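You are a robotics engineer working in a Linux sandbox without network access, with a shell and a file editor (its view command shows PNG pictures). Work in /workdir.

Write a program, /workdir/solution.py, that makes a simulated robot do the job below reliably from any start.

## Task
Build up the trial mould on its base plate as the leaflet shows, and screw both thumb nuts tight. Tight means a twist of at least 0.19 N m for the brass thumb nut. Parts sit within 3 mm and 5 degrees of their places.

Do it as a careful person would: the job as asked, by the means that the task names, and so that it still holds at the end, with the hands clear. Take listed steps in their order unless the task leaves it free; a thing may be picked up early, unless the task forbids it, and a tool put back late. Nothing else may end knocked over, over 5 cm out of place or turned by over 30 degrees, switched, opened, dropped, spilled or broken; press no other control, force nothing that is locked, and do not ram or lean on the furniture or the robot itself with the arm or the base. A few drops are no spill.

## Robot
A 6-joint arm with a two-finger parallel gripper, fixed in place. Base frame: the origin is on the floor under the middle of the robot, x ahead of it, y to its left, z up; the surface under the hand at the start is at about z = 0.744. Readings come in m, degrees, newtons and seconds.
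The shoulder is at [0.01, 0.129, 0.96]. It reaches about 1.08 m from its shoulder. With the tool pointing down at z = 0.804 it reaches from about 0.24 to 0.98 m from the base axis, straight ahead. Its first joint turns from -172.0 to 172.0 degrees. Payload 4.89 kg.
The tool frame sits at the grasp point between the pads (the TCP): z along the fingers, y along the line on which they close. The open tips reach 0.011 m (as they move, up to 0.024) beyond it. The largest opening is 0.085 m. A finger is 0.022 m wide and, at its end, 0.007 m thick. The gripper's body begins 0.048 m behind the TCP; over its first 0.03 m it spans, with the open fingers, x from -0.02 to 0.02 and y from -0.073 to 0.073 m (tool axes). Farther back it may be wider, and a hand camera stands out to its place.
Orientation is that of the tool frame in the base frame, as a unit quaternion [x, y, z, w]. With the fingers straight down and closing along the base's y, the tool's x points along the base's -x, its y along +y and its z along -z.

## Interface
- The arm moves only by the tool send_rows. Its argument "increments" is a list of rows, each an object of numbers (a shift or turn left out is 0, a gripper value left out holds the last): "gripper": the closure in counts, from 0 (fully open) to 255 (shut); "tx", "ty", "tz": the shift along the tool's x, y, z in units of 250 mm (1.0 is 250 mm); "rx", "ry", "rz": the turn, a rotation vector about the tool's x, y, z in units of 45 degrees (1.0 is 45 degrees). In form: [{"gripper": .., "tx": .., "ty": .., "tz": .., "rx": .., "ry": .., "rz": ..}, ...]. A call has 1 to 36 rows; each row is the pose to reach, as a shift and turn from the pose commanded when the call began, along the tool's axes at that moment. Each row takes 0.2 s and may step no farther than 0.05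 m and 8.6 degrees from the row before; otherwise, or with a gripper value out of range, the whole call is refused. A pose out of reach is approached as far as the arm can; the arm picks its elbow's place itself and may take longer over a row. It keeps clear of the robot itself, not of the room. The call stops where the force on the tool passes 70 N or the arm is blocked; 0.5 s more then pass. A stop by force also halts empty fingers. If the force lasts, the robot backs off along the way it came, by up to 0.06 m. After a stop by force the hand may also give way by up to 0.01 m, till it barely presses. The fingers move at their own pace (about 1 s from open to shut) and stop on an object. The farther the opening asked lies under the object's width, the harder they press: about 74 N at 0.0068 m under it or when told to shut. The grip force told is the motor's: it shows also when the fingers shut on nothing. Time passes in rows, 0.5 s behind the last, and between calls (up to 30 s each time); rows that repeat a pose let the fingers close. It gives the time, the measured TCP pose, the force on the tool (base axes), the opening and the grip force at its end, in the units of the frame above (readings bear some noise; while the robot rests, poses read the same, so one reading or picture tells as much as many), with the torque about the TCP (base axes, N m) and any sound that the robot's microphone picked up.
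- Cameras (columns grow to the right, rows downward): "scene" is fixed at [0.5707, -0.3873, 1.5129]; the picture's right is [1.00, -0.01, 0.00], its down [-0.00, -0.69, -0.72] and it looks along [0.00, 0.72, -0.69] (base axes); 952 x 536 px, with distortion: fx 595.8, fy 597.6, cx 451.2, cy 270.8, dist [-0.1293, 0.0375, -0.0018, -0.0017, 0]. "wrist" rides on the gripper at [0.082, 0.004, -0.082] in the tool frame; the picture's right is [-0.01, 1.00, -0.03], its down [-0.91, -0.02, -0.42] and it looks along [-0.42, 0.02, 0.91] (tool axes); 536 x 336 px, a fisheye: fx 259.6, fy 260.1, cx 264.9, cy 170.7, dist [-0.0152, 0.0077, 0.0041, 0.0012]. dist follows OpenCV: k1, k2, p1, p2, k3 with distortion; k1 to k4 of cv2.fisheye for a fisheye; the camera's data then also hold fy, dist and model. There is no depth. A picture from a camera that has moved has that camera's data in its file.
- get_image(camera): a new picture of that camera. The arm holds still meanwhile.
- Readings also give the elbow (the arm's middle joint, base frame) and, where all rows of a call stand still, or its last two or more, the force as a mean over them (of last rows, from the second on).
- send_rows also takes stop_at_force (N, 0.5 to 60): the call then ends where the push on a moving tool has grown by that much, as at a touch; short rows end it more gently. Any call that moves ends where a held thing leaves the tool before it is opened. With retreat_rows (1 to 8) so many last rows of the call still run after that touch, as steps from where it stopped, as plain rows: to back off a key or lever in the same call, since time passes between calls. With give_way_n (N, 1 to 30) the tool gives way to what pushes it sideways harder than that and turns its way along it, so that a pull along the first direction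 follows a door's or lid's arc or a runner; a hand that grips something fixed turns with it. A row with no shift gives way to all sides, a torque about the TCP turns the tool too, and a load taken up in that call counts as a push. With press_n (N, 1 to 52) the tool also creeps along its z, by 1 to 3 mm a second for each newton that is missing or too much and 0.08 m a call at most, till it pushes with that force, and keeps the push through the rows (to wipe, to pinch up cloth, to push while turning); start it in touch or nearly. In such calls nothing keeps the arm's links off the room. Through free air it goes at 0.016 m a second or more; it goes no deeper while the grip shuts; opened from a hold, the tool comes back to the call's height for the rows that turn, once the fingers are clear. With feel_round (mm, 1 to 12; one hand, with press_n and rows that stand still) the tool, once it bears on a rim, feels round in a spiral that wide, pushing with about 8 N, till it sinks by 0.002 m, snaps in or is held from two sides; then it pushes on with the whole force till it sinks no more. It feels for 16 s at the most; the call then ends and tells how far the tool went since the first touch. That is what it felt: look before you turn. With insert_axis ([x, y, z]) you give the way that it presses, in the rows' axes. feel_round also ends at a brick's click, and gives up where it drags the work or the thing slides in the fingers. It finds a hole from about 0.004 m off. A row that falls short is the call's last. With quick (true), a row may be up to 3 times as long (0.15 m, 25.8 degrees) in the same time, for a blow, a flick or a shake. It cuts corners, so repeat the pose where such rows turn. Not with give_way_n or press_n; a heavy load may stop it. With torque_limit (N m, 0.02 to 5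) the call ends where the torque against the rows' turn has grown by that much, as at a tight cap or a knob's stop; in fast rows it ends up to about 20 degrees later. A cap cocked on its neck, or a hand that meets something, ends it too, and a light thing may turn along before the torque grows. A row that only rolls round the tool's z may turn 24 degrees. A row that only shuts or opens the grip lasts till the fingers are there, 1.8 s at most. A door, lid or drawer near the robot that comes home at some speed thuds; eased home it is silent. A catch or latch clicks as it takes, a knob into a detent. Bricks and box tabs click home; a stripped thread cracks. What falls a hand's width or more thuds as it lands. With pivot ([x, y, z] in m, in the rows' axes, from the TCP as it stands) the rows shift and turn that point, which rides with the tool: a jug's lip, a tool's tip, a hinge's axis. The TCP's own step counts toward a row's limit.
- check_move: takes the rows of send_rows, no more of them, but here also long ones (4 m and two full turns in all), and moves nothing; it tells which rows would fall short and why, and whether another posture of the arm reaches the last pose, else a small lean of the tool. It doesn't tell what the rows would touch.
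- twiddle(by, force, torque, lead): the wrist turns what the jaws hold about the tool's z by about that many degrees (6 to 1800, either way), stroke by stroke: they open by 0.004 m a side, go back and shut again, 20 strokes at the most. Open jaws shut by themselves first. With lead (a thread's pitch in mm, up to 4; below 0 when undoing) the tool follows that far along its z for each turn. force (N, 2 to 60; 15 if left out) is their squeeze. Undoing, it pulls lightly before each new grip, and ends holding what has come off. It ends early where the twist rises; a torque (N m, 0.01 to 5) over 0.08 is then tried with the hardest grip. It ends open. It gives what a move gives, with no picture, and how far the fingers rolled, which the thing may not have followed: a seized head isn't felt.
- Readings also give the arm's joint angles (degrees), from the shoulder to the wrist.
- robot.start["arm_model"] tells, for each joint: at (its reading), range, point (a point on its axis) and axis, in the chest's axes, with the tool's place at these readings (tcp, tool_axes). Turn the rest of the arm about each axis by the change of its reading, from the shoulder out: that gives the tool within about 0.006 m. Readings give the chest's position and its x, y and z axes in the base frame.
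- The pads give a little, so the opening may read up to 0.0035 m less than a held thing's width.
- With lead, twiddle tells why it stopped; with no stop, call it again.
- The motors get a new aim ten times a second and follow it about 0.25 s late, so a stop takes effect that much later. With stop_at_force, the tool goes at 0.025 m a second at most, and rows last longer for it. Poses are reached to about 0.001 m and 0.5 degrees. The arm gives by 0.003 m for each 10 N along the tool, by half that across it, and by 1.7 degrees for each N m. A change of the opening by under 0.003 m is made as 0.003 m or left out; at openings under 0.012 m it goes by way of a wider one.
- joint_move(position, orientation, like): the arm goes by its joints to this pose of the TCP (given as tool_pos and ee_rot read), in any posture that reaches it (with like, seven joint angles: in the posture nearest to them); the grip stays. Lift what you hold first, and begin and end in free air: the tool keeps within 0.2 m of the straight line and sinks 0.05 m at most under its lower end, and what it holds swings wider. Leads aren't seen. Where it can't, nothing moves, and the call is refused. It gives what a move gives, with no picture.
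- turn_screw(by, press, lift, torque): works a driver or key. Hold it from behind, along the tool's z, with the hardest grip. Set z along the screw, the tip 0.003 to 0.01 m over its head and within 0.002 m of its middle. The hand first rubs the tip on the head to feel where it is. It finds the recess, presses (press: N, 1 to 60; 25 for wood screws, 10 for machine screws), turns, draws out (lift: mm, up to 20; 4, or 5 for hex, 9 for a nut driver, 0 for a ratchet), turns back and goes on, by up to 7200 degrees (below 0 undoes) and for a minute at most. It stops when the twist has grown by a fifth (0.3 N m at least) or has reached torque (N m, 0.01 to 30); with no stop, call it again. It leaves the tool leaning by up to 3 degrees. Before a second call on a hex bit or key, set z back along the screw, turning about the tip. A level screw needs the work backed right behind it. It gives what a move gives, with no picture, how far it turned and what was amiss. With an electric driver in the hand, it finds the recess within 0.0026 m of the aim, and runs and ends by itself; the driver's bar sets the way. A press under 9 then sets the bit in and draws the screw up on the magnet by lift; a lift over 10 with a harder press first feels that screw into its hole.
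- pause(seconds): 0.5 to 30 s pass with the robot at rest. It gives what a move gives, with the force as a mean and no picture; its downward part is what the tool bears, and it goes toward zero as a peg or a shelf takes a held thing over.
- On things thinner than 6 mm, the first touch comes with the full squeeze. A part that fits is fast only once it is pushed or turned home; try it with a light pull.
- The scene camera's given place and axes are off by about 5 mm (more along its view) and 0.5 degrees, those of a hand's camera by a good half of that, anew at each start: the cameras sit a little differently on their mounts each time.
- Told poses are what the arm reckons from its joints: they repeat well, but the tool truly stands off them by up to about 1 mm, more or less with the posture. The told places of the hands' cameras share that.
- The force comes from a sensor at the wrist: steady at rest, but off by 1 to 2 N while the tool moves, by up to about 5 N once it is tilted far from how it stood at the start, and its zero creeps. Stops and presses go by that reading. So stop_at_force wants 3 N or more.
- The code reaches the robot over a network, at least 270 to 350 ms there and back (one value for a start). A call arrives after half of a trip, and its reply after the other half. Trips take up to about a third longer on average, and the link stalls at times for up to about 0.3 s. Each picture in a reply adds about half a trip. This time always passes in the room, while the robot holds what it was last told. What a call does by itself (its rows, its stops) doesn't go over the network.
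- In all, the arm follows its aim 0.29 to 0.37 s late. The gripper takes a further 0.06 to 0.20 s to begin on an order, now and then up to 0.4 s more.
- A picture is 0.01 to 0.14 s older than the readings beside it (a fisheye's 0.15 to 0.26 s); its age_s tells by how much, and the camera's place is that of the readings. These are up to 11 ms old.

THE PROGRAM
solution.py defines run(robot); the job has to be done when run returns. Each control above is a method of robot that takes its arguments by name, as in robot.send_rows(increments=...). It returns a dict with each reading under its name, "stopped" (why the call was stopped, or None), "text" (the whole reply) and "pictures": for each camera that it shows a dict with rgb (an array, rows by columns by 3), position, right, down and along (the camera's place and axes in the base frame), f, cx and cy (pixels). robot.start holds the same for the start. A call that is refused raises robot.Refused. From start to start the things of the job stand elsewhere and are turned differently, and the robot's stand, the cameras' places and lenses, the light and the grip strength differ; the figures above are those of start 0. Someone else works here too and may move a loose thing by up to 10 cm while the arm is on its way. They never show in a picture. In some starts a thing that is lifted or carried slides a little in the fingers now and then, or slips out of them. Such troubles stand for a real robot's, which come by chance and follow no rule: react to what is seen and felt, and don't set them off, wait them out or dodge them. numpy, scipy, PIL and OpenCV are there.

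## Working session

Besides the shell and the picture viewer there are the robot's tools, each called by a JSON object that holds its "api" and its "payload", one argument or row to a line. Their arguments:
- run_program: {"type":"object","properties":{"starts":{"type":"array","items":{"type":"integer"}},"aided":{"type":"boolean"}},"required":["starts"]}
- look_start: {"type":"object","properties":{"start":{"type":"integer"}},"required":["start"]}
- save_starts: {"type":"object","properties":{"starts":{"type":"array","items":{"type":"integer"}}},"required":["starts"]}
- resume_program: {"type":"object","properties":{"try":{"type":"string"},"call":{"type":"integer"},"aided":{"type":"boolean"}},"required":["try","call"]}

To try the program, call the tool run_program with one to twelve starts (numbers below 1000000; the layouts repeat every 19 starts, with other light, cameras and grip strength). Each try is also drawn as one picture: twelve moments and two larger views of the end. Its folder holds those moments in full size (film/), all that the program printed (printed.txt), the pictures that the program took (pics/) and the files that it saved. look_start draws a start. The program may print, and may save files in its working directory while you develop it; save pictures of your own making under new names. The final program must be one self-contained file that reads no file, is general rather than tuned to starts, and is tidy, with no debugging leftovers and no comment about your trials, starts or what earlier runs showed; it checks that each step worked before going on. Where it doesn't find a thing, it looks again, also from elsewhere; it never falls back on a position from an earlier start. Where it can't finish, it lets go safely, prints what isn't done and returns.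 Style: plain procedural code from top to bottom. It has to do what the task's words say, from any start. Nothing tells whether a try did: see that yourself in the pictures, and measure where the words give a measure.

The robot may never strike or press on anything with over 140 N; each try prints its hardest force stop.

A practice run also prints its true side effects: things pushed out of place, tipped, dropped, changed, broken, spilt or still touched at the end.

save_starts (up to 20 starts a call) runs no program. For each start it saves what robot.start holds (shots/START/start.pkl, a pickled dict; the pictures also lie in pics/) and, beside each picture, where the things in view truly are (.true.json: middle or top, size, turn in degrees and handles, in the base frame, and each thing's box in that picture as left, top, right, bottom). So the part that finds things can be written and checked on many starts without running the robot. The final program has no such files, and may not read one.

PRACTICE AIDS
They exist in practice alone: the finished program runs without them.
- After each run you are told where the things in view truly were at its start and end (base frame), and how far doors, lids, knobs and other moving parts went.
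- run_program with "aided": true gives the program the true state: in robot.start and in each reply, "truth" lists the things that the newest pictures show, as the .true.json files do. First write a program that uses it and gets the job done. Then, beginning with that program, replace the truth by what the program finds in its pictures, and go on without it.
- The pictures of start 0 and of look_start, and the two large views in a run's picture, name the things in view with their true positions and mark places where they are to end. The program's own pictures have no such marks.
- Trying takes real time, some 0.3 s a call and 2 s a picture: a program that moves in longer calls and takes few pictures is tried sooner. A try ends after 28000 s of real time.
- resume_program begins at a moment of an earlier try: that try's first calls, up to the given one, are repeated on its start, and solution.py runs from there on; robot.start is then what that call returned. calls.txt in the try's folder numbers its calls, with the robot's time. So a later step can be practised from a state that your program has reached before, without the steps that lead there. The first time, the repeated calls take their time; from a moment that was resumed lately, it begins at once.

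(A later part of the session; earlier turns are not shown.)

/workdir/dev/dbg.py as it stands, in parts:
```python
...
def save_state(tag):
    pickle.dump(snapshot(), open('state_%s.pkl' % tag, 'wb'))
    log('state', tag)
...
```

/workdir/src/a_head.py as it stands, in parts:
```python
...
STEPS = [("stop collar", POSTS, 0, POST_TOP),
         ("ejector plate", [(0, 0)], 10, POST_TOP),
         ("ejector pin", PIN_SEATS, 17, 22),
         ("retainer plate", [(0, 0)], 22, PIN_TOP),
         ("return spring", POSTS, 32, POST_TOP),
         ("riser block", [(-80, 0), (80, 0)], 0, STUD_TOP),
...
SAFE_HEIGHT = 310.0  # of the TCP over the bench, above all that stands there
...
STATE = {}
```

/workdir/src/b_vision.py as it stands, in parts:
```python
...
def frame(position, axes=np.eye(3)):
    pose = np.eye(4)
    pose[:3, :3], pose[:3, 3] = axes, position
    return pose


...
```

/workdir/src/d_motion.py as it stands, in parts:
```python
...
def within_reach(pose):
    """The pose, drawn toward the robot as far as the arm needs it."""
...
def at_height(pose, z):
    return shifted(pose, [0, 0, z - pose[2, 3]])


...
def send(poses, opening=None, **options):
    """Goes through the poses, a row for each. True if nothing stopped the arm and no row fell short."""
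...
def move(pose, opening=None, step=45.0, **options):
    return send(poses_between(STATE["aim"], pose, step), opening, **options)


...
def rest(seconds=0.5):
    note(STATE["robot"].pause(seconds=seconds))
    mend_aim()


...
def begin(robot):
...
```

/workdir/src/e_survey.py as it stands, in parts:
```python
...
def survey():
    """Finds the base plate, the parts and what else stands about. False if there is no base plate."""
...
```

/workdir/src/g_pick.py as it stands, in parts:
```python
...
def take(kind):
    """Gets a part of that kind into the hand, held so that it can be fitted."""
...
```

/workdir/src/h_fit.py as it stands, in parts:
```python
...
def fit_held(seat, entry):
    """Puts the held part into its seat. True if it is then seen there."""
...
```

```bash
cd /workdir && cat src/f_room.py src/g_pick.py src/h_fit.py
```

```text
# ---------------------------------------------------------------- keeping clear of things

def assembly_shape():
    """The base plate with what has been fitted to it, as one shape in the base plate's frame."""
    whole = {name: list(shape_of("base").get(name, [])) for name in ("boxes", "cones", "holes")}
    for kind, seat in STATE["fitted"]:
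        x, y, z = seat[:3, 3]
        for name, items in shape_of(kind).items():
            whole[name] += list(items + ([x, y, z, 0] if name == "holes" else [x, y, 0, 0, z, z]))
    return whole


def known_things(but=None):
    """(shape, pose) of the mould, the rack and the loose parts."""
    return [(assembly_shape(), STATE["base"])] + [(shape_of(part["kind"]), part["pose"])
                                                  for part in STATE["loose"] if part is not but]


def blocks_of(shape):
    """(middle, half sizes, whether it is round) for each of a shape's bodies."""
    return ([((x, y, (low + high) / 2), (a, b, (high - low) / 2), False) for x, y, a, b, low, high in shape.get("boxes", [])]
            + [((x, y, (low + high) / 2), (max(a, b), max(a, b), (high - low) / 2), True)
               for x, y, a, b, low, high in shape.get("cones", [])])


def block_points(middle, half, pitch):
    """Points on the faces of a box."""
    steps = [np.linspace(-1, 1, int(np.ceil(2 * size / pitch)) + 1) for size in half]
    cube = np.stack(np.meshgrid(*steps), -1).reshape(-1, 3)
    return middle + cube[np.abs(cube).max(1) == 1] * half


def silhouettes(view, things):
    mask = np.zeros(view["rgb"].shape[:2], np.uint8)
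    for shape, pose in things:
        for middle, half, _ in blocks_of(shape):
            pixels = project(view, apply(pose, block_points(middle, half, 15)))
            pixels = pixels[norm(pixels - view["c"], axis=1) < 1.5 * view["f"][0]]
            if len(pixels):
                cv2.fillConvexPoly(mask, cv2.convexHull(np.round(pixels).astype(np.int32)), 1)
    return mask


def map_clutter(views):
    """Maps how far each spot lies from the bench's edge, and from the foot of anything that isn't of the kit."""
    grid = plane_grid(STATE["base"][:2, 3], WORK_HALF, MAP_PITCH, STATE["bench"])
    bare, strange, seen = (np.zeros(grid.shape[:2]) for _ in range(3))
    for view in views:
        pixels, way = project(view, grid), camera_pose(view)[:3, 3] - grid
        bench = sample(colour_map(view, "bench"), pixels)
        kit = sample(cv2.dilate(silhouettes(view, known_things()), np.ones((7, 7))), pixels) > 0
        weight = (sample(clear_of_fingers(view), pixels) > 0.99) * (way[..., 2] / norm(way, axis=2)) ** 6 * (1 - kit / 2)
        bare, strange, seen = bare + weight * bench, strange + weight * (1 - bench) * ~kit, seen + weight
    cells = np.argwhere(ndimage.binary_opening(bare > 0.7 * seen, iterations=6))
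    corners = cv2.boxPoints(cv2.minAreaRect(cells[:, ::-1].astype(np.int32)))
    top = cv2.fillConvexPoly(np.zeros(seen.shape, np.uint8), np.round(corners).astype(np.int32), 1)
    inside = MAP_PITCH * ndimage.distance_transform_edt(top)
    feet = ndimage.binary_opening(ndimage.binary_closing((strange > 0.55 * seen) & (inside > 15)), np.ones((4, 4)))
    away = ndimage.distance_transform_edt(~feet) - ndimage.distance_transform_edt(feet) if feet.any() else 99 + 0 * seen
    STATE["map"] = {"corner": grid[0, 0, :2], "edge": inside.astype(np.float32),
                    "clutter": (MAP_PITCH * away).astype(np.float32)}


def from_map(layer, points):
    cells = (np.asarray(points)[:, :2] - STATE["map"]["corner"]) / MAP_PITCH
    return sample(STATE["map"][layer], np.clip(cells, 0, len(STATE["map"][layer]) - 1))


def hand_balls(opening, held=None):
    """x, y, z and radius of balls that cover the hand and what it holds, in the tool's frame."""
    points = [block_points(middle, half, 8 if half[0] < 15 else 14) for middle, half, _ in blocks_of(finger_shape(opening, 0))]
    points += [block_points(middle, half, 14) for middle, half, _ in blocks_of(HAND)]
    if held:
        points += [apply(held["pose"], block_points(middle, half, 14)) for middle, half, _ in blocks_of(shape_of(held["kind"]))]
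    points = np.concatenate(points)
    return np.vstack([np.column_stack([points, np.zeros(len(points))]), [(0, 0, z, 40) for z in (-140, -170, -200)]])


def body_balls(pose, hand):
    """The hand's balls at that tool pose, and more for the wrist and the forearm."""
    arm = arm_posture(pose)
    joints = [arm["hand"], arm["middle"], arm["hand"] + 40 * pose[:3, 2], arm["wrist"] - 30 * arm["side"]]
    joints += [arm["wrist"] + t * (arm[end] - arm["wrist"]) for end in ("middle", "elbow") for t in (0.15, 0.3, 0.5)]
    return np.vstack([apply(pose, hand[:, :3]), joints]), np.append(hand[:, 3], np.full(len(joints), 48.0))


def gap_to_things(points, radii, things):
    gap = 99.0
    for shape, pose in things:
        blocks = blocks_of(shape)
        size = max(norm(middle) + norm(half) for middle, half, _ in blocks)
        near = norm(points - pose[:3, 3], axis=1) - radii < size + 40
        if near.any():
            local = apply(inv(pose), points[near])
            for middle, half, is_round in blocks:
                off = np.abs(local - middle)
                if is_round:
                    off[:, 0], off[:, 1] = np.hypot(off[:, 0], off[:, 1]), 0
                gap = min(gap, (norm(np.maximum(off - half, 0), axis=1) - radii[near]).min())
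    return gap


def gap_to_clutter(points, radii):
    """All that isn't of the kit is taken to be as tall as the tallest thing that the hand can pass over."""
    return (np.maximum(from_map("clutter", points), points[:, 2] - STATE["bench"] - CLUTTER_HEIGHT) - radii).min()


def gaps(pose, hand, things):
    points, radii = body_balls(pose, hand)
    return gap_to_things(points, radii, things), gap_to_clutter(points, radii)


def travel(goal, opening=None):
    """Goes up, across and down to the goal, as low as the things on the way allow."""
    start, things = STATE["aim"], known_things()
    hand = hand_balls(max(STATE["opening"], opening or 0), STATE["held"])
    ceiling = STATE["bench"] + CLUTTER_HEIGHT + 25 + hand[:, 2].max()
    for height in np.append(np.arange(max(start[2, 3], goal[2, 3]), ceiling, 20), ceiling):
        ends = [within_reach(at_height(pose, height)) for pose in (start, goal)]
        wanted = min(40, *(gaps(pose, hand, [])[1] - 6 for pose in ends))
        way = (gaps(within_reach(pose), hand, things) for pose in [ends[0]] + poses_between(*ends, 20.0))
        if all(to_things > 18 and to_clutter > wanted for to_things, to_clutter in way):
            break
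    corners = [start, *ends, goal]
    legs = [poses_between(a, b, 38.0) for a, b in zip(corners, corners[1:])]
    return send([within_reach(pose) for leg in legs for pose in leg + leg[-1:]], opening)


# ---------------------------------------------------------------- picking up and setting down

def is_round(kind):
    return "boxes" not in SHAPES[kind]


def grasp_pose(spot, axes, width):
    """The tool pose at which the pads meet a part over the spot and reach down to the spot's height."""
    tip = tip_reach(width)
    lowest = min((axes @ [x, y, tip])[2] for x in (-11, 11) for y in (-width / 2 - 6, width / 2 + 6))
    return at_height(frame(spot - axes @ [0, 0, tip - 9], axes), spot[2] - lowest)


def grasp_choices(part):
    """(cost, tool pose, width) for the ways to take a part. An upright hand costs least; a tilted one reaches farther."""
    kind, pose = part["kind"], part["pose"]
    width, tips = STATE["scale"] * np.array(GRIPS[kind])
    if is_round(kind):
        sides = [(turn, width, 0) for turn in range(0, 360, 10)]
    else:
        length = 2 * shape_of(kind)["boxes"][0][2]
        sides = [(0, width, 0), (180, width, 0)] + [(turn, length, REGRIP_COST) for turn in (90, 270) if length < 70]
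    long = not is_round(kind) and length > 100
    for turn, across, cost in sides:
        for pitch in (0, 3, -3, 6, -6, 10, -10, 15, -15, 21, -21, 28, -28, 35, -35, 42, 50):
            for lean in (0, 3, -3, 6, -6) if long else (0,):
                axes = pointing(yaw_of(pose) + turn, pitch, lean)
                for along in (0, -0.15, 0.15, -0.3, 0.3) if long else (0,):
                    askew = lean or along or abs(pitch) > (0 if kind == "thumb nut" else 10)
                    spot = apply(pose, [along * length if along else 0, 0, tips])
                    yield (cost + abs(pitch) + 6 * abs(lean) + 80 * abs(along) + REGRIP_COST * bool(askew),
                           grasp_pose(spot, axes, across), across)


def crowding(pose, hand, things):
    """A cost that grows as the hand and the arm come near other things; infinite where they would touch a part."""
    points, radii = body_balls(pose, hand)
    behind_fingers = (pose[:3, 3] - points) @ pose[:3, 2] > 30
    to_things = min(gap_to_things(points, radii, things), (points[:, 2] - radii)[behind_fingers].min() - STATE["bench"] - 5)
    to_clutter = gap_to_clutter(points, radii)
    if to_things < 1:
        return np.inf
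    return 1.5 * max(0, 10 - to_things) ** 2 + 0.04 * max(0, 50 - to_clutter) ** 2


def plan_grasp(part):
    """The cheapest grasp that the arm reaches, or None."""
    things, best, hands = known_things(but=part), {"cost": np.inf}, {}
    for cost, pose, width in sorted(grasp_choices(part), key=lambda choice: choice[0]):
        if cost >= best["cost"]:
            break
        if not (reachable(pose, REACH_SPARE + 3) and reachable(shifted(pose, [0, 0, 50]))):
            continue
        for play in (14, 8):
            opening = min(width + play, OPEN)
            if opening not in hands:
                hands[opening] = hand_balls(opening)
            total = cost + 14 - play + abs(arm_posture(pose)["roll"] - 60) / 100 + crowding(pose, hands[opening], things)
            if total < best["cost"]:
                best = {"cost": total, "pose": pose, "width": width, "opening": opening, "regrip": cost >= REGRIP_COST}
    return best if "pose" in best else None


def views_round(spot, count):
    """Pictures of a spot on the bench from several sides."""
    views, hand = [], hand_balls(OPEN)
    for turn in (-40, 40, 120, -120)[:count]:
        pose = within_reach(viewing_pose(spot, 330, pointing(heading_to(spot) + turn, 5)))
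        while min(gaps(pose, hand, known_things())) < 25:
            pose = within_reach(shifted(pose, [0, 0, 20]))
        travel(pose, OPEN)
        views.append(look())
        keep(views[-1], 'round')  #D
    return views


def find_again(part):
    """Looks for a part that isn't where it was: first near by, then all over the bench."""
    kind, spot = part["kind"], np.append(part["pose"][:2, 3], STATE["bench"])
    taken = [other["pose"][:2, 3] for other in STATE["loose"] if other is not part and other["kind"] != "rack"]
    for views, half in ((lambda: views_round(spot, 2), 140), (lambda: survey_views(STATE["base"], 40), 600)):
        for score, pose in find_standing(views(), kind, spot, half, 2):
            log('  again', kind, '%.2f' % score, pose[:3, 3])  #D
            if score > 0.5 and all(norm(pose[:2, 3] - other) > 12 for other in taken):
                part["pose"] = pose
                return True
    return False


def sight(part, views, height=0.0):
    """Fits the part's pose to the views. False if the last of them doesn't show the part there."""
    shape, others = shape_of(part["kind"]), known_things(but=part)
    pose, _ = fit_pose(views, shape, part["pose"], standing_spread(part["kind"], height), others=others)
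    match = match_edges(views[-1], shape, pose, 2, others)
    agreed = agreement([match] if match else [])
    log('  sight', part['kind'], pose[:3, 3], pose[:3, 3] - part['pose'][:3, 3], 'agree %.2f' % agreed)  #D
    keep(views[-1], 'sight ' + part['kind'], [(shape, pose)])  #D
    if agreed > 0.35:
        part["pose"] = pose
    return agreed > 0.35


def squared_up(kind, held):
    """A part's pose in the hand once the pads have centred it and turned it to lie flat against them."""
    up = held[:3, 2] * [1, 0, 1] / norm(held[[0, 2], 2])
    square = np.column_stack([np.cross([0, 1, 0], up), [0, 1, 0], up])
    turn = 0 if is_round(kind) else 90 * round(yaw_of(square.T @ held[:3, :3]) / 90)
    return frame(held[:3, 3] * [1, 0, 1], square @ rot("z", turn))


def pick_up(part, grasp):
    """Takes the part and lifts it. False if the part wasn't there or the grip failed."""
    kind = part["kind"]
    rise = [0, 0, height_of(kind) - GRIPS[kind][1] + 45]
    log('pick', kind, angles_of(grasp['pose']), 'cost %.0f' % grasp['cost'])  #D
    travel(within_reach(shifted(grasp["pose"], rise)), grasp["opening"])
    planned_for, above = part["pose"], look()
    if not sight(part, [above]):
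        return False
    goal = part["pose"] @ inv(planned_for) @ grasp["pose"]
    over = within_reach(shifted(goal, rise))
    arrived = send(poses_between(STATE["aim"], over, 5) + poses_between(over, goal, 5), stop_at_force=7)
    if not (arrived and sight(part, [above, look()], 0.7)):
        move(over, step=15)
        return False
    set_opening(0)
    held = inv(STATE["pose"]) @ part["pose"]
    log('  in tool', held[:3, 3], 'width %.1f of %.1f' % (STATE['opening'], grasp['width']), STATE['force'])  #D
    if not -5 < STATE["opening"] - grasp["width"] < 2:
        set_opening(grasp["opening"])
        move(over, step=15)
        return False
    STATE["loose"] = [other for other in STATE["loose"] if other is not part]
    STATE["held"] = {"kind": kind, "pose": squared_up(kind, held), "opening": STATE["opening"]}
    move(over, step=15)
    return True


def let_go(play=10):
    held, STATE["held"] = STATE["held"], None
    set_opening(min(OPEN, held["opening"] + play))


def plan_set_down():
    """A place on the bench for the held part, with room for the hand now and for an upright hand afterward."""
    held, things = STATE["held"], known_things()
    size = max(norm(half[:2]) for _, half, _ in blocks_of(shape_of(held["kind"])))
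    spots = plane_grid(STATE["base"][:2, 3], 480, 20, STATE["bench"]).reshape(-1, 3)
    spots = spots[(from_map("edge", spots) > size + 40) & (from_map("clutter", spots) > size + 30)]
    choices = []
    for spot in spots:
        room = gap_to_things(spot[None] + [0, 0, 5], np.array([size]), things)
        if room > 12 and arm_posture(frame(spot, DOWN))["spare"] > 40:
            cost = norm(spot - STATE["pose"][:3, 3]) / 20 + max(0, 40 - room) + max(0, 140 - from_map("clutter", [spot])[0]) / 4
            choices.append((cost, spot))
    hand, best = hand_balls(held["opening"] + 10), (np.inf, None)
    for cost, spot in sorted(choices, key=lambda choice: choice[0])[:80]:
        for yaw in range(0, 360, 20) if cost < best[0] else ():
            place = frame(spot, rot("z", yaw))
            pose = place @ inv(held["pose"])
            if reachable(shifted(pose, [0, 0, 50])):
                winding = abs(arm_posture(pose)["roll"] - arm_posture(STATE["pose"])["roll"])
                best = min(best, (cost + winding / 40 + crowding(pose, hand, things), place), key=lambda choice: choice[0])
    return best[1]


def set_down():
    """Stands the held part on the bench and lets it go."""
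    held, place = STATE["held"], plan_set_down()
    goal = place @ inv(held["pose"])
    log('set down', place[:3, 3], angles_of(goal))  #D
    travel(shifted(goal, [0, 0, 12]))
    if STATE["held"]:
        move(shifted(goal, [0, 0, -8]), step=2, stop_at_force=4)
    if STATE["held"]:
        log('  down at', (STATE['pose'] @ held['pose'])[:3, 3] - place[:3, 3])  #D
        let_go()
        STATE["loose"].append({"kind": held["kind"], "pose": place})
        move(shifted(goal, [0, 0, 45]), step=10)


def take(kind):
    """Gets a part of that kind into the hand, held so that it can be fitted."""
    for _ in range(8):
        parts = [part for part in STATE["loose"] if part["kind"] == kind]
        for part in parts:
            if part.get("lost"):
                part["lost"] = not find_again(part)
        plans = [(plan_grasp(part), part) for part in parts if not part.get("lost")]
        plans = [plan for plan in plans if plan[0]]
        if not plans:
            return False
        grasp, part = min(plans, key=lambda plan: plan[0]["cost"])
        part["lost"] = not pick_up(part, grasp)
        if STATE["held"] and grasp["regrip"]:
            set_down()
        if STATE["held"]:
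            return True
    return False


# ---------------------------------------------------------------- fitting a part

def settle(place):
    """Brings the held part to the place. The arm stops a little differently each time, so it tries till it is near."""
    held = STATE["held"]
    marks = [(x, y, 0) for x, y, _, _ in shape_of(held["kind"]).get("holes", [(0, 0, 0, 0)])]
    goal, detour = place @ inv(held["pose"]), []
    for attempt in range(8):
        if not send(detour + poses_between(STATE["aim"], goal) + [goal] * 2):
            break
        mend_aim()
        miss = apply(STATE["pose"] @ held["pose"], marks) - apply(place, marks)
        turn = turn_between(goal, STATE["pose"])
        log('   settle', miss.mean(0), turn, '%.2f' % norm(miss[:, :2], axis=1).max())  #D
        if norm(miss[:, :2], axis=1).max() < 0.42 + 0.04 * attempt:
            break
        goal = frame(place[:3, 3] - STATE["pose"][:3, :3] @ held["pose"][:3, 3], goal[:3, :3])
        askew = np.radians(abs(turn[2])) * norm(marks, axis=1).max() > 0.2
        detour = [frame(goal[:3, 3] + [2.5, 2.5, 0], rot("z", 1.5 * askew) @ goal[:3, :3])]


def check_hold(view):
    """Measures how the part sits in the fingers, where it may have slid. False if the picture doesn't show it."""
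    held, tool = STATE["held"], tool_pose(view)
    shape, axes = shape_of(held["kind"]), tool[:3, :3]
    pose, agreed = fit_pose([view], shape, tool @ held["pose"], [0.5, 0.3, 0.1, 0, 0.05, 0.1], (3, 2, 2), axes=axes)
    slides = [fit_pose([view], shape, shifted(tool @ held["pose"], [0, 0, -sunk]), [3, 0.3, 3, 0, 4, 0.1], axes=axes)
              for sunk in (0, 3, 6)]
    slid, agreed_slid = max(slides, key=lambda fit: fit[1])
    for p, a in ((pose, agreed), (slid, agreed_slid)): log('  held %.2f' % a, (inv(tool) @ p - held['pose'])[:3, 3], turn_between(held['pose'], inv(tool) @ p), 'w %.1f' % STATE['opening'])  #D
    if agreed_slid > agreed + 0.04:
        log('SLID')  #D
        pose, agreed = slid, agreed_slid
    keep(view, 'hover ' + held['kind'], [(shape, pose)])  #D
    if agreed > SEEN:
        held["pose"] = inv(tool) @ pose
    return agreed > SEEN


def way_round(seat):
    """The seat, turned the way round that leaves the hand the most room."""
    held = STATE["held"]
    across = 90 if held["kind"] in ("ejector pin", "leader pin") else 0

    def cost(turned):
        pose = STATE["base"] @ turned @ inv(held["pose"])
        looks_outward = turned[:3, 0] @ seat[:3, 3] > 1
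        return (1e4 * (not reachable(shifted(pose, [0, 0, 100]))) + 3 * looks_outward + abs(arm_posture(pose)["roll"]) / 100
                + min(1e3, crowding(pose, hand_balls(held["opening"] + 8), known_things())))

    return min((seat @ frame([0, 0, 0], rot("z", turn)) for turn in (across, across - 180)), key=cost)


def line_up(seat, entry):
    """Holds the part just over its guides. False if it has slipped out or has to be taken anew."""
    held = STATE["held"]
    kind, over = held["kind"], at_height(way_round(seat), entry + 9)
    travel(STATE["base"] @ over @ inv(held["pose"]))
    view = look()
    if not (STATE["held"] and check_hold(view)):
        return False
    if abs(angles_of(STATE["base"] @ over @ inv(held["pose"]))[1]) > (3 if kind == "thumb nut" else 14):
        return False
    covers = [(shape_of(other), STATE["base"] @ place) for other, place in STATE["fitted"]]
    covers.append((shape_of(kind), STATE["pose"] @ held["pose"]))
    base, agreed = fit_pose([view], shape_of("base"), STATE["base"], [0.2, 0.2, 0, 0, 0, 0], (2, 2), covers)
    log('  base %.2f' % agreed, (inv(STATE['base']) @ base)[:3, 3])  #D
    settle((base if agreed > 0.55 else STATE["base"]) @ at_height(over, entry + 5))
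    return STATE["held"] is not None


def height_over(seat, held):
    return (inv(STATE["base"] @ seat) @ STATE["pose"] @ held["pose"])[2, 3]


def lower_onto(seat, near_enough, force):
    """Lowers the held part, feeling round where it catches. True once it bears on something near enough to its seat."""
    held = STATE["held"]
    for attempt in range(3):
        if attempt:
            send([STATE["aim"]] * 2, press_n=force, feel_round=3)
            log('  felt', (inv(STATE["base"] @ seat) @ STATE["pose"] @ held["pose"])[:3, 3], STATE['force'])  #D
        if STATE["held"]:
            move(shifted(STATE["aim"], [0, 0, -height_over(seat, held) - 8]), step=5, stop_at_force=force)
        log('  lowered', (inv(STATE["base"] @ seat) @ STATE["pose"] @ held["pose"])[:3, 3], STATE['force'])  #D
        if not STATE["held"] or height_over(seat, held) < near_enough:
            break
    return STATE["held"] is not None and height_over(seat, held) < near_enough


def seen_over(view, kind, seat):
    """How high over its seat the picture shows the part; None if it doesn't show it there."""
    place = STATE["base"] @ seat
    fits = [fit_pose([view], shape_of(kind), shifted(place, [0, 0, z]), [0.1, 0.3, 3, 0, 0, 0], others=known_things())
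            for z in (0, 4, 8)]
    pose, agreed = max(fits, key=lambda fit: fit[1])
    log('  seen over %.2f' % agreed, (inv(place) @ pose)[:3, 3])  #D
    keep(view, 'check ' + kind, [(shape_of(kind), pose)])  #D
    return pose[2, 3] - place[2, 3] if agreed > SEEN + 0.05 else None


def screw_down(seat):
    """Runs the nut between the fingers down its stud. True once it sits on the core plate and has taken the twist."""
    place, width = STATE["base"] @ seat, STATE["scale"] * GRIPS["thumb nut"][0]
    for _ in range(8):
        reply = note(STATE["robot"].twiddle(by=1800, force=20, torque=NUT_TWIST, lead=1.25))
        STATE["aim"] = STATE["pose"]
        log('  twiddled', reply['stopped'], (inv(place) @ STATE['pose'])[:3, 3], angles_of(STATE['pose']), STATE['opening'])  #D
        set_opening(width + 12)
        height = seen_over(look(), "thumb nut", seat)
        if height is None:
            return False
        if height < SEATED and reply["stopped"]:
            return True
        spot = place[:3, 3] + [0, 0, max(height, 0) + GRIPS["thumb nut"][1]]
        move(grasp_pose(spot, pointing(angles_of(STATE["pose"])[0]), width), step=5, stop_at_force=6)
    return False


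def fit_held(seat, entry):
    """Puts the held part into its seat. True if it is then seen there."""
    held = STATE["held"]
    kind, is_nut = held["kind"], held["kind"] == "thumb nut"
    for _ in range(2):
        if not line_up(seat, entry):
            break
        over = shifted(STATE["aim"], [0, 0, 15])
        if lower_onto(seat, *((13, 6) if is_nut else (SEATED, 10))):
            if kind == 'leader pin': move(shifted(STATE['aim'], [0, 0, -15]), step=2, stop_at_force=30); log('  pushed', height_over(seat, held), STATE['force'])  #D
            let_go()
            done = screw_down(seat) if is_nut else True
            move(at_height(STATE["aim"], over[2, 3]), step=15)
            height = seen_over(look(), kind, seat)
            return done and height is not None and height < 3.5
        move(at_height(STATE["aim"], over[2, 3]), step=10)
        if not STATE["held"]:
            break
    if STATE["held"]:
        set_down()
    return False
```

```bash
cd /workdir && for f in dev/dbg.py dev/hdr.py dev/p6.py dev/p5.py dev/t6.py dev/K dev/L dev/R dev/build.sh; do echo "=== $f"; cat $f; done; ls runs; ls runs/015_start18
```

```text
=== dev/dbg.py
import pickle, os
np.set_printoptions(precision=2, suppress=True, linewidth=200)
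LOG = []
KEPT = []
def log(*a):
    r = STATE.get('reply') or {}
    LOG.append('%6.1f ' % r.get('time_s', 0) + ' '.join(str(x) for x in a))
    open('log.txt', 'a').write(LOG[-1] + '\n')
def raw(v): return {k: v[k] for k in ('rgb','told','f','c','dist','fisheye','opening')}
def snapshot(): return pickle.loads(pickle.dumps({k: v for k, v in STATE.items() if k not in ('robot', 'reply', 'views')}))
def keep(view, tag, items=()):
    KEPT.append(tag)
    s = snapshot(); s.pop('map', None)
    pickle.dump(dict(view=raw(view), tag=tag, items=items, state=s), open('k%03d_%s.pkl' % (len(KEPT), tag.replace(' ', '_')), 'wb'))
def save_state(tag):
    pickle.dump(snapshot(), open('state_%s.pkl' % tag, 'wb'))
    log('state', tag)
def restore(robot, path):
    STATE.clear(); STATE.update(pickle.load(open('/workdir/runs/' + path, 'rb'))); STATE['robot'] = robot
    rest()

USUAL = ('stopped', 'text', 'time_s', 'tool_pos', 'ee_rot', 'ft_force', 'mean force', 'wrist_torque', 'width', 'finger_force', 'joint', 'elbow', 'chest', 'pictures')
def brief(reply): return ''
def heard(reply):
    t = ' '.join(l for l in reply['text'].split('\n') if not l.startswith(USUAL))
    if t.strip(): log('   SAYS', t)
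=== dev/hdr.py
import sys, pickle, json, time
sys.path.insert(0,'/workdir/dev')
import cv2, numpy as np
from numpy.linalg import inv, norm
from scipy.spatial.transform import Rotation
from show import montage
np.set_printoptions(precision=2,suppress=True,linewidth=200)
import glob
for _f in sorted(glob.glob('/workdir/src/*.py')): exec(compile(open(_f).read(),_f,'exec'))
STATE['camera_fix']=np.eye(4)
def overlay(view, items, sc=4, pad=12):
    px=[visible_outline(view,s,p)[2] for s,p in items]; px=np.concatenate(px)
    if not len(px): return np.zeros((10,10,3),np.uint8)
    x0,y0=np.maximum(px.min(0).astype(int)-pad,0); x1,y1=px.max(0).astype(int)+pad
    im=cv2.resize(view['rgb'][y0:y1,x0:x1],None,fx=sc,fy=sc,interpolation=cv2.INTER_CUBIC)
    im=(255*(im/255.)**.75).astype(np.uint8)
    for p in px: cv2.circle(im,tuple(np.round(((p-[x0,y0]+.5)*sc-.5)*8).astype(int)),6,(255,0,255),-1,cv2.LINE_AA,3)
    return im
def surveys(pattern='runs/00[678]_*'):
    for f in sorted(glob.glob('/workdir/'+pattern+'/survey.pkl')):
        d=pickle.load(open(f,'rb')); n=int(f.split('start')[1].split('/')[0]); STATE.clear(); STATE.update(d['state'])
        d['n']=n; d['truth']=json.load(open(f'/workdir/shots/{n%19}/pics/000_scene.true.json'))['things']
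        T={x['name']:x for x in d['truth']}
        d['scale']=(T['silver core plate']['size'][0]*184+T['black ejector plate']['size'][0]*126+T['ejector pin']['size'][2]*73)*1000/(184**2+126**2+73**2); d['bench']=1000*T['silver core plate']['foot_top_z'][0]
        yield d
NAMES={'black ejector plate':'ejector plate','red retainer plate':'retainer plate','silver core plate':'core plate','ejector pin':'ejector pin','brass stop collar':'stop collar','blue return spring':'return spring','grey riser block':'riser block','copper core insert':'core insert','black leader pin':'leader pin','brass thumb nut':'thumb nut'}
def calibrated(which=None):
    D=pickle.load(open('/workdir/dev/cal.pkl','rb'))
    for k in sorted(D):
        if which is None or k in which:
            d=D[k]; STATE.clear(); STATE.update(d['state']); d['k']=k
            yield d
def worlds(which=None):
    F=pickle.load(open('/workdir/dev/found.pkl','rb'))
    for d in calibrated(which):
        STATE.update(fitted=[],held=None,loose=[dict(kind=k,pose=p) for k,ps in F[d['k']].items() for p in ps])
        map_clutter(d['views']+d['close'])
        yield d
def mosaic(views,c,half,pitch):
    g=plane_grid(c,half,pitch,STATE['bench']); acc=0; tot=0
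    for v in views:
        px=project(v,g); w=sample(clear_of_fingers(v),px)/norm(g-camera_pose(v)[:3,3],axis=2)**14*1e36
        acc=acc+sample(v['rgb'],px)*w[...,None]; tot=tot+w
    return (acc/np.maximum(tot,1e-12)[...,None]).astype(np.uint8)
=== dev/p6.py
def run(robot):
    restore(robot,'011_start18/state_11.pkl')
    s = STATE['scale']; n = 0
    for kind, places, z, entry in STEPS:
        for x, y in places:
            n += 1
            if n <= 10 or kind == 'core insert': continue
            seat = frame(s * np.array([x, y, z]))
            for k in range(3):
                if not take(kind): return
                if fit_held(seat, s * entry): break
            STATE['fitted'].append((kind, seat))
=== dev/p5.py
def run(robot):
    restore(robot,'009_start18/state_survey.pkl')
    s = STATE['scale']
    part = min((p for p in STATE['loose'] if p['kind'] == 'stop collar'), key=lambda p: plan_grasp(p)['cost'])
    while not pick_up(part):
        if not find_again(part): return
    seat = frame([-52 * s, 0, 0])
    goal, base = line_up(seat, POST_TOP * s, 0)
    rest(); save_state('hover')
    for dx, dy in [(0,0),(.7,0),(-.7,0),(0,.7),(0,-.7),(1.4,0),(-1.4,0),(0,1.4),(0,-1.4),(2.2,0),(-2.2,0),(0,2.2),(0,-2.2)]:
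        g = shifted(goal, base[:3,:3] @ [dx, dy, 0])
        settle(g); p0 = STATE['pose']; rest()
        a = (inv(base @ seat) @ STATE['pose'] @ STATE['held']['pose'])[:3,3]
        aim = STATE['aim']; d0 = STATE['pose'][:3,3] - p0[:3,3]
        ok = move(shifted(aim, [0,0,-14]), step=2, stop_at_force=5)
        b = (inv(base @ seat) @ STATE['pose'] @ STATE['held']['pose'])[:3,3]
        log('TRY', dx, dy, 'drift', d0, 'from', a, 'to', b, ok, base[:3,:3].T @ STATE['force'])
        move(aim, step=5)
    line_up(seat, POST_TOP * s, 0)
=== dev/t6.py
from hdr import *
for d in worlds([int(a) for a in sys.argv[1:]] or None):
    STATE['loose']+=[dict(kind='ejector pin',pose=p) for s,p in pins_in_rack(d['views'],STATE['loose'][0])]
    t=time.time()
    for part in STATE['loose'][1:]:
        g=plan_grasp(part); r=norm(part['pose'][:2,3]-STATE['arm']['shoulder'][:2])
        if g is None: print(d['k'],part['kind'],'%.0f'%r,'NONE')
        elif g['cost']>12: print(d['k'],part['kind'],'r %.0f cost %.0f roll %.0f'%(r,g['cost'],arm_posture(g['pose'])['roll']),angles_of(g['pose'])[1:].round(),'play %.0f'%(g['opening']-g['width']),'gaps %.0f %.0f'%gaps(g['pose'],hand_balls(g['opening']),known_things(part)),'R'*g['regrip'])
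    if time.time()-t>6: print('   t',time.time()-t)
=== dev/K
#!/usr/bin/env python3
# K scale overlay(0/1) crop(x0,y0,x1,y1 or -) files...
import sys; sys.path.insert(0,'/workdir/dev')
from hdr import *
sc=float(sys.argv[1]); ims=[]; labs=[]
for f in sys.argv[4:]:
    d=pickle.load(open(f,'rb')); STATE.update(d['state']); v=d['view']
    x0,y0,x1,y1=[int(a) for a in sys.argv[3].split(',')] if sys.argv[3]!='-' else (0,0,*v['rgb'].shape[1::-1])
    im=cv2.resize(v['rgb'][y0:y1,x0:x1],None,fx=sc,fy=sc,interpolation=cv2.INTER_CUBIC); im=(255*(im/255.)**.8).astype(np.uint8)
    if sys.argv[2]=='1':
        for s,p in d['items']:
            for q in visible_outline(v,s,p)[2]: cv2.circle(im,tuple(np.round(((q-[x0,y0]+.5)*sc-.5)*8).astype(int)),5,(255,0,255),-1,cv2.LINE_AA,3)
    ims.append(im); labs.append(f.split('/')[-1][:-4])
montage(ims,max(1,min(len(ims),1700//ims[0].shape[1])),'/workdir/v/a.png',1,labs)
=== dev/L
#!/bin/bash
cd /workdir; date; d=$(ls -d runs/* | tail -1); echo $d; grep -vE "${1:-settle}" $d/log.txt | cut -c1-${2:-420}
=== dev/R
#!/bin/bash
# R run state devfile : builds a resume program and prints the call number
cd /workdir; sed -i "s#restore(robot,'[^']*')#restore(robot,'$1/state_$2.pkl')#" $3; dev/build.sh dev/dbg.py $3
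t=$(grep "state $2\$" runs/$1/log.txt | tail -1 | awk '{print $1}'); grep " $t s" runs/$1/calls.txt
=== dev/build.sh
#!/bin/bash
cd /workdir; cat src/*.py "$@" > solution.py; python3 -m py_compile solution.py && date
002_start0
003_start0
004_start0
006_start14
007_start1
007_start11
007_start19
007_start21
007_start25
007_start27
007_start29
007_start3
007_start42
007_start5
007_start7
007_start9
008_start12
008_start13
008_start15
008_start16
008_start17
008_start18
009_start18
010_start18
011_start18
012_start18
013_start18
014_start18
015_start18
calls.txt
film
film.png
k001_sight_riser_block.pkl
k002_sight_riser_block.pkl
k003_hover_riser_block.pkl
k004_hover_riser_block.pkl
k005_check_riser_block.pkl
k006_sight_riser_block.pkl
k007_sight_riser_block.pkl
k008_round.pkl
k009_round.pkl
log.txt
pics
printed.txt
solution.py
```

View /workdir/start0/pics/000_scene.png

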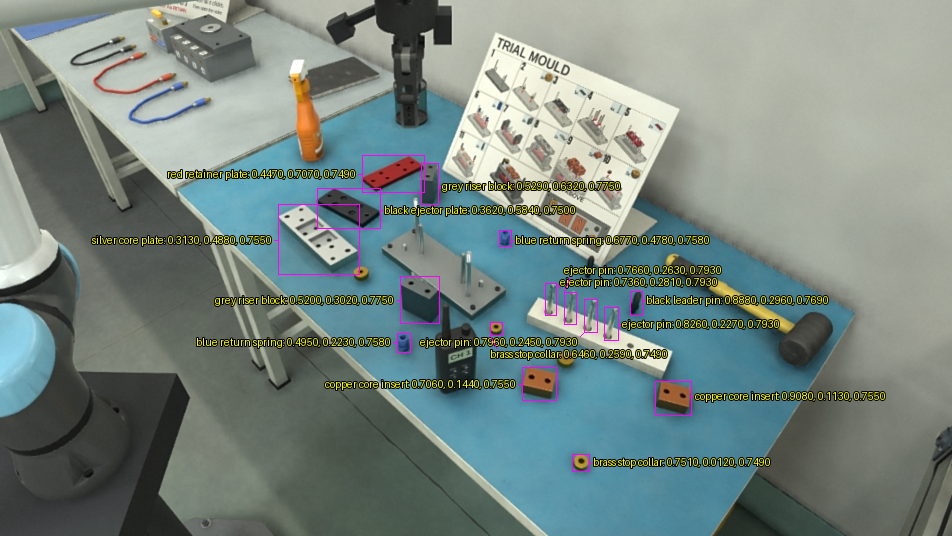

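```bash
cd /workdir && python3 - <<'EOF'
import re
p='src/h_fit.py'; s=open(p).read()
s=s.replace("""    for attempt in range(3):
        if attempt:
            send([STATE["aim"]] * 2, press_n=force, feel_round=3)""","""    for attempt in range(4):
        if attempt:
            send([STATE["aim"]] * 2, press_n=force, feel_round=3, insert_axis=(-STATE["aim"][2, :3]).tolist())""")
open(p,'w').write(s)
EOF
cat > src/z_run.py <<'EOF'
# ---------------------------------------------------------------- the job

def fit_part(kind, seat, entry):
    for _ in range(5):
        if not take(kind):
            return False
        if fit_held(seat, entry):
            STATE["fitted"].append((kind, seat))
            return True
    return False


def run(robot):
    begin(robot)
    if not survey():
        print("Not done: the base plate wasn't found.")
        return
    rest(); save_state('0')  #D
    for kind, places, height, entry in STEPS:
        for x, y in places:
            if not fit_part(kind, frame(STATE["scale"] * np.array([x, y, height])), STATE["scale"] * entry):
                print("Not done:", kind)
                return
            rest(); save_state(len(STATE['fitted']))  #D
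    move(within_reach(at_height(STATE["aim"], STATE["bench"] + SAFE_HEIGHT)))
EOF
dev/build.sh dev/dbg.py
```

```text
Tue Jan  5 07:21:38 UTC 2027
```

{"api": "run_program", "payload": {
  "starts": [0]
}}

```text
start 0: the program ran to its end; ended at 399 s after 161 calls; force stops 0; side effects: none; picture: runs/016_start0/film.png
truly, at the start (base frame, m): black ejector plate middle [0.362, 0.584, 0.75], turned -37.0 degrees; red retainer plate middle [0.447, 0.707, 0.749], turned 40.0 degrees; silver core plate middle [0.313, 0.488, 0.755], turned 132.0 degrees; ejector pin middle [0.736, 0.281, 0.793], turned 93.0 degrees; ejector pin middle [0.766, 0.263, 0.793], turned 162.0 degrees; ejector pin middle [0.796, 0.245, 0.793], turned 74.0 degrees; ejector pin middle [0.826, 0.227, 0.793], turned 97.0 degrees; brass stop collar middle [0.751, 0.012, 0.749], turned 4.0 degrees; blue return spring middle [0.677, 0.478, 0.758], turned 135.0 degrees; grey riser block middle [0.529, 0.632, 0.775], turned 171.0 degrees; copper core insert middle [0.908, 0.113, 0.755], turned -110.0 degrees; black leader pin middle [0.888, 0.296, 0.769], turned 161.0 degrees; brass stop collar middle [0.646, 0.259, 0.749], turned -18.0 degrees; blue return spring middle [0.495, 0.223, 0.758], turned -99.0 degrees; grey riser block middle [0.52, 0.302, 0.775], turned 56.0 degrees; copper core insert middle [0.706, 0.144, 0.755], turned 73.0 degrees
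truly, at the end (base frame, m): black ejector plate middle [0.362, 0.584, 0.75], turned -37.0 degrees; red retainer plate middle [0.447, 0.707, 0.749], turned 40.0 degrees; silver core plate middle [0.313, 0.488, 0.755], turned 132.0 degrees; ejector pin middle [0.736, 0.281, 0.793], turned 93.0 degrees; ejector pin middle [0.766, 0.263, 0.793], turned 162.0 degrees; ejector pin middle [0.796, 0.245, 0.793], turned 74.0 degrees; ejector pin middle [0.826, 0.227, 0.793], turned 97.0 degrees; brass stop collar middle [0.519, 0.433, 0.766], turned 27.0 degrees; blue return spring middle [0.677, 0.478, 0.758], turned 135.0 degrees; grey riser block middle [0.529, 0.632, 0.775], turned 171.0 degrees; copper core insert middle [0.908, 0.113, 0.755], turned -110.0 degrees; black leader pin middle [0.888, 0.296, 0.769], turned 161.0 degrees; brass stop collar middle [0.646, 0.259, 0.749], turned -18.0 degrees; blue return spring middle [0.495, 0.223, 0.758], turned -99.0 degrees; grey riser block middle [0.52, 0.302, 0.775], turned 56.0 degrees; copper core insert middle [0.706, 0.144, 0.755], turned 73.0 degrees
Not done: stop collar
```

```bash
cd /workdir && dev/L 'settle|sight|held 0|base 0|mend' 330
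```

```text
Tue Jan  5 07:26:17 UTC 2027
runs/016_start0
  42.6 rough scale 1.034 bench 738.3
 119.0 survey 0.76 scale 1.033 bench 744.1 parts 20
 121.9 state 0
 121.9 pick stop collar [-70.   0.   0.] cost 0
 141.2   in tool [ 0.16  0.51 26.53] width 19.6 of 20.1 [-0.8 -0.1  0. ]
 157.4   lowered [0.19 0.83 0.72] [-1.   0.4  0.9]
 162.1   seen over 0.82 [-0.17  0.19  1.05]
 163.9 state 1
 163.9 pick stop collar [180.  28.   0.] cost 84
 197.1   again stop collar 0.90 [646.14 257.61 744.14]
 197.1 pick stop collar [180.  28.   0.] cost 84
 228.8   again stop collar 0.88 [646.08 257.53 744.14]
 228.8 pick stop collar [180.  28.   0.] cost 84
 259.9   again stop collar 0.90 [645.92 257.51 744.14]
 259.9 pick stop collar [180.  28.   0.] cost 84
 291.0   again stop collar 0.87 [645.87 257.58 744.14]
 291.0 pick stop collar [180.  28.   0.] cost 84
 322.6   again stop collar 0.89 [646.08 257.64 744.14]
 322.6 pick stop collar [180.  28.   0.] cost 84
 353.7   again stop collar 0.90 [646.11 257.44 744.14]
 353.7 pick stop collar [180.  28.   0.] cost 84
 384.8   again stop collar 0.89 [646.1  257.66 744.14]
 384.8 pick stop collar [180.  28.   0.] cost 84
```

```bash
cd /workdir && dev/L 'settle|held 0|base 0|mend' 330 | sed -n 3,20p; ls runs/016_start0; dev/K 2 1 - runs/016_start0/k005* runs/016_start0/k006* runs/016_start0/k007*
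```

```text
  42.6 rough scale 1.034 bench 738.3
 119.0 survey 0.76 scale 1.033 bench 744.1 parts 20
 121.9 state 0
 121.9 pick stop collar [-70.   0.   0.] cost 0
 134.0   sight stop collar [750.62  11.75 744.14] [0.71 0.74 0.  ] agree 0.89
 139.1   sight stop collar [750.87  11.69 743.97] [ 0.25 -0.05 -0.17] agree 0.84
 141.2   in tool [ 0.16  0.51 26.53] width 19.6 of 20.1 [-0.8 -0.1  0. ]
 157.4   lowered [0.19 0.83 0.72] [-1.   0.4  0.9]
 162.1   seen over 0.82 [-0.17  0.19  1.05]
 163.9 state 1
 163.9 pick stop collar [180.  28.   0.] cost 84
 176.6   sight stop collar [646.76 258.02 744.14] [ 0.54 -0.14  0.  ] agree 0.90
 197.1   again stop collar 0.90 [646.14 257.61 744.14]
 197.1 pick stop collar [180.  28.   0.] cost 84
 207.5   sight stop collar [646.74 257.91 744.14] [0.59 0.3  0.  ] agree 0.89
 228.8   again stop collar 0.88 [646.08 257.53 744.14]
 228.8 pick stop collar [180.  28.   0.] cost 84
 239.1   sight stop collar [646.69 257.99 744.14] [0.61 0.47 0.  ] agree 0.91
calls.txt
film
film.png
k001_sight_stop_collar.pkl
k002_sight_stop_collar.pkl
k003_hover_stop_collar.pkl
k004_check_stop_collar.pkl
k005_sight_stop_collar.pkl
k006_round.pkl
k007_round.pkl
k008_sight_stop_collar.pkl
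k009_round.pkl
k010_round.pkl
k011_sight_stop_collar.pkl
k012_round.pkl
k013_round.pkl
k014_sight_stop_collar.pkl
k015_round.pkl
k016_round.pkl
k017_sight_stop_collar.pkl
k018_round.pkl
k019_round.pkl
k020_sight_stop_collar.pkl
k021_round.pkl
k022_round.pkl
k023_sight_stop_collar.pkl
k024_round.pkl
k025_round.pkl
k026_sight_stop_collar.pkl
log.txt
pics
printed.txt
solution.py
state_0.pkl
state_1.pkl
```

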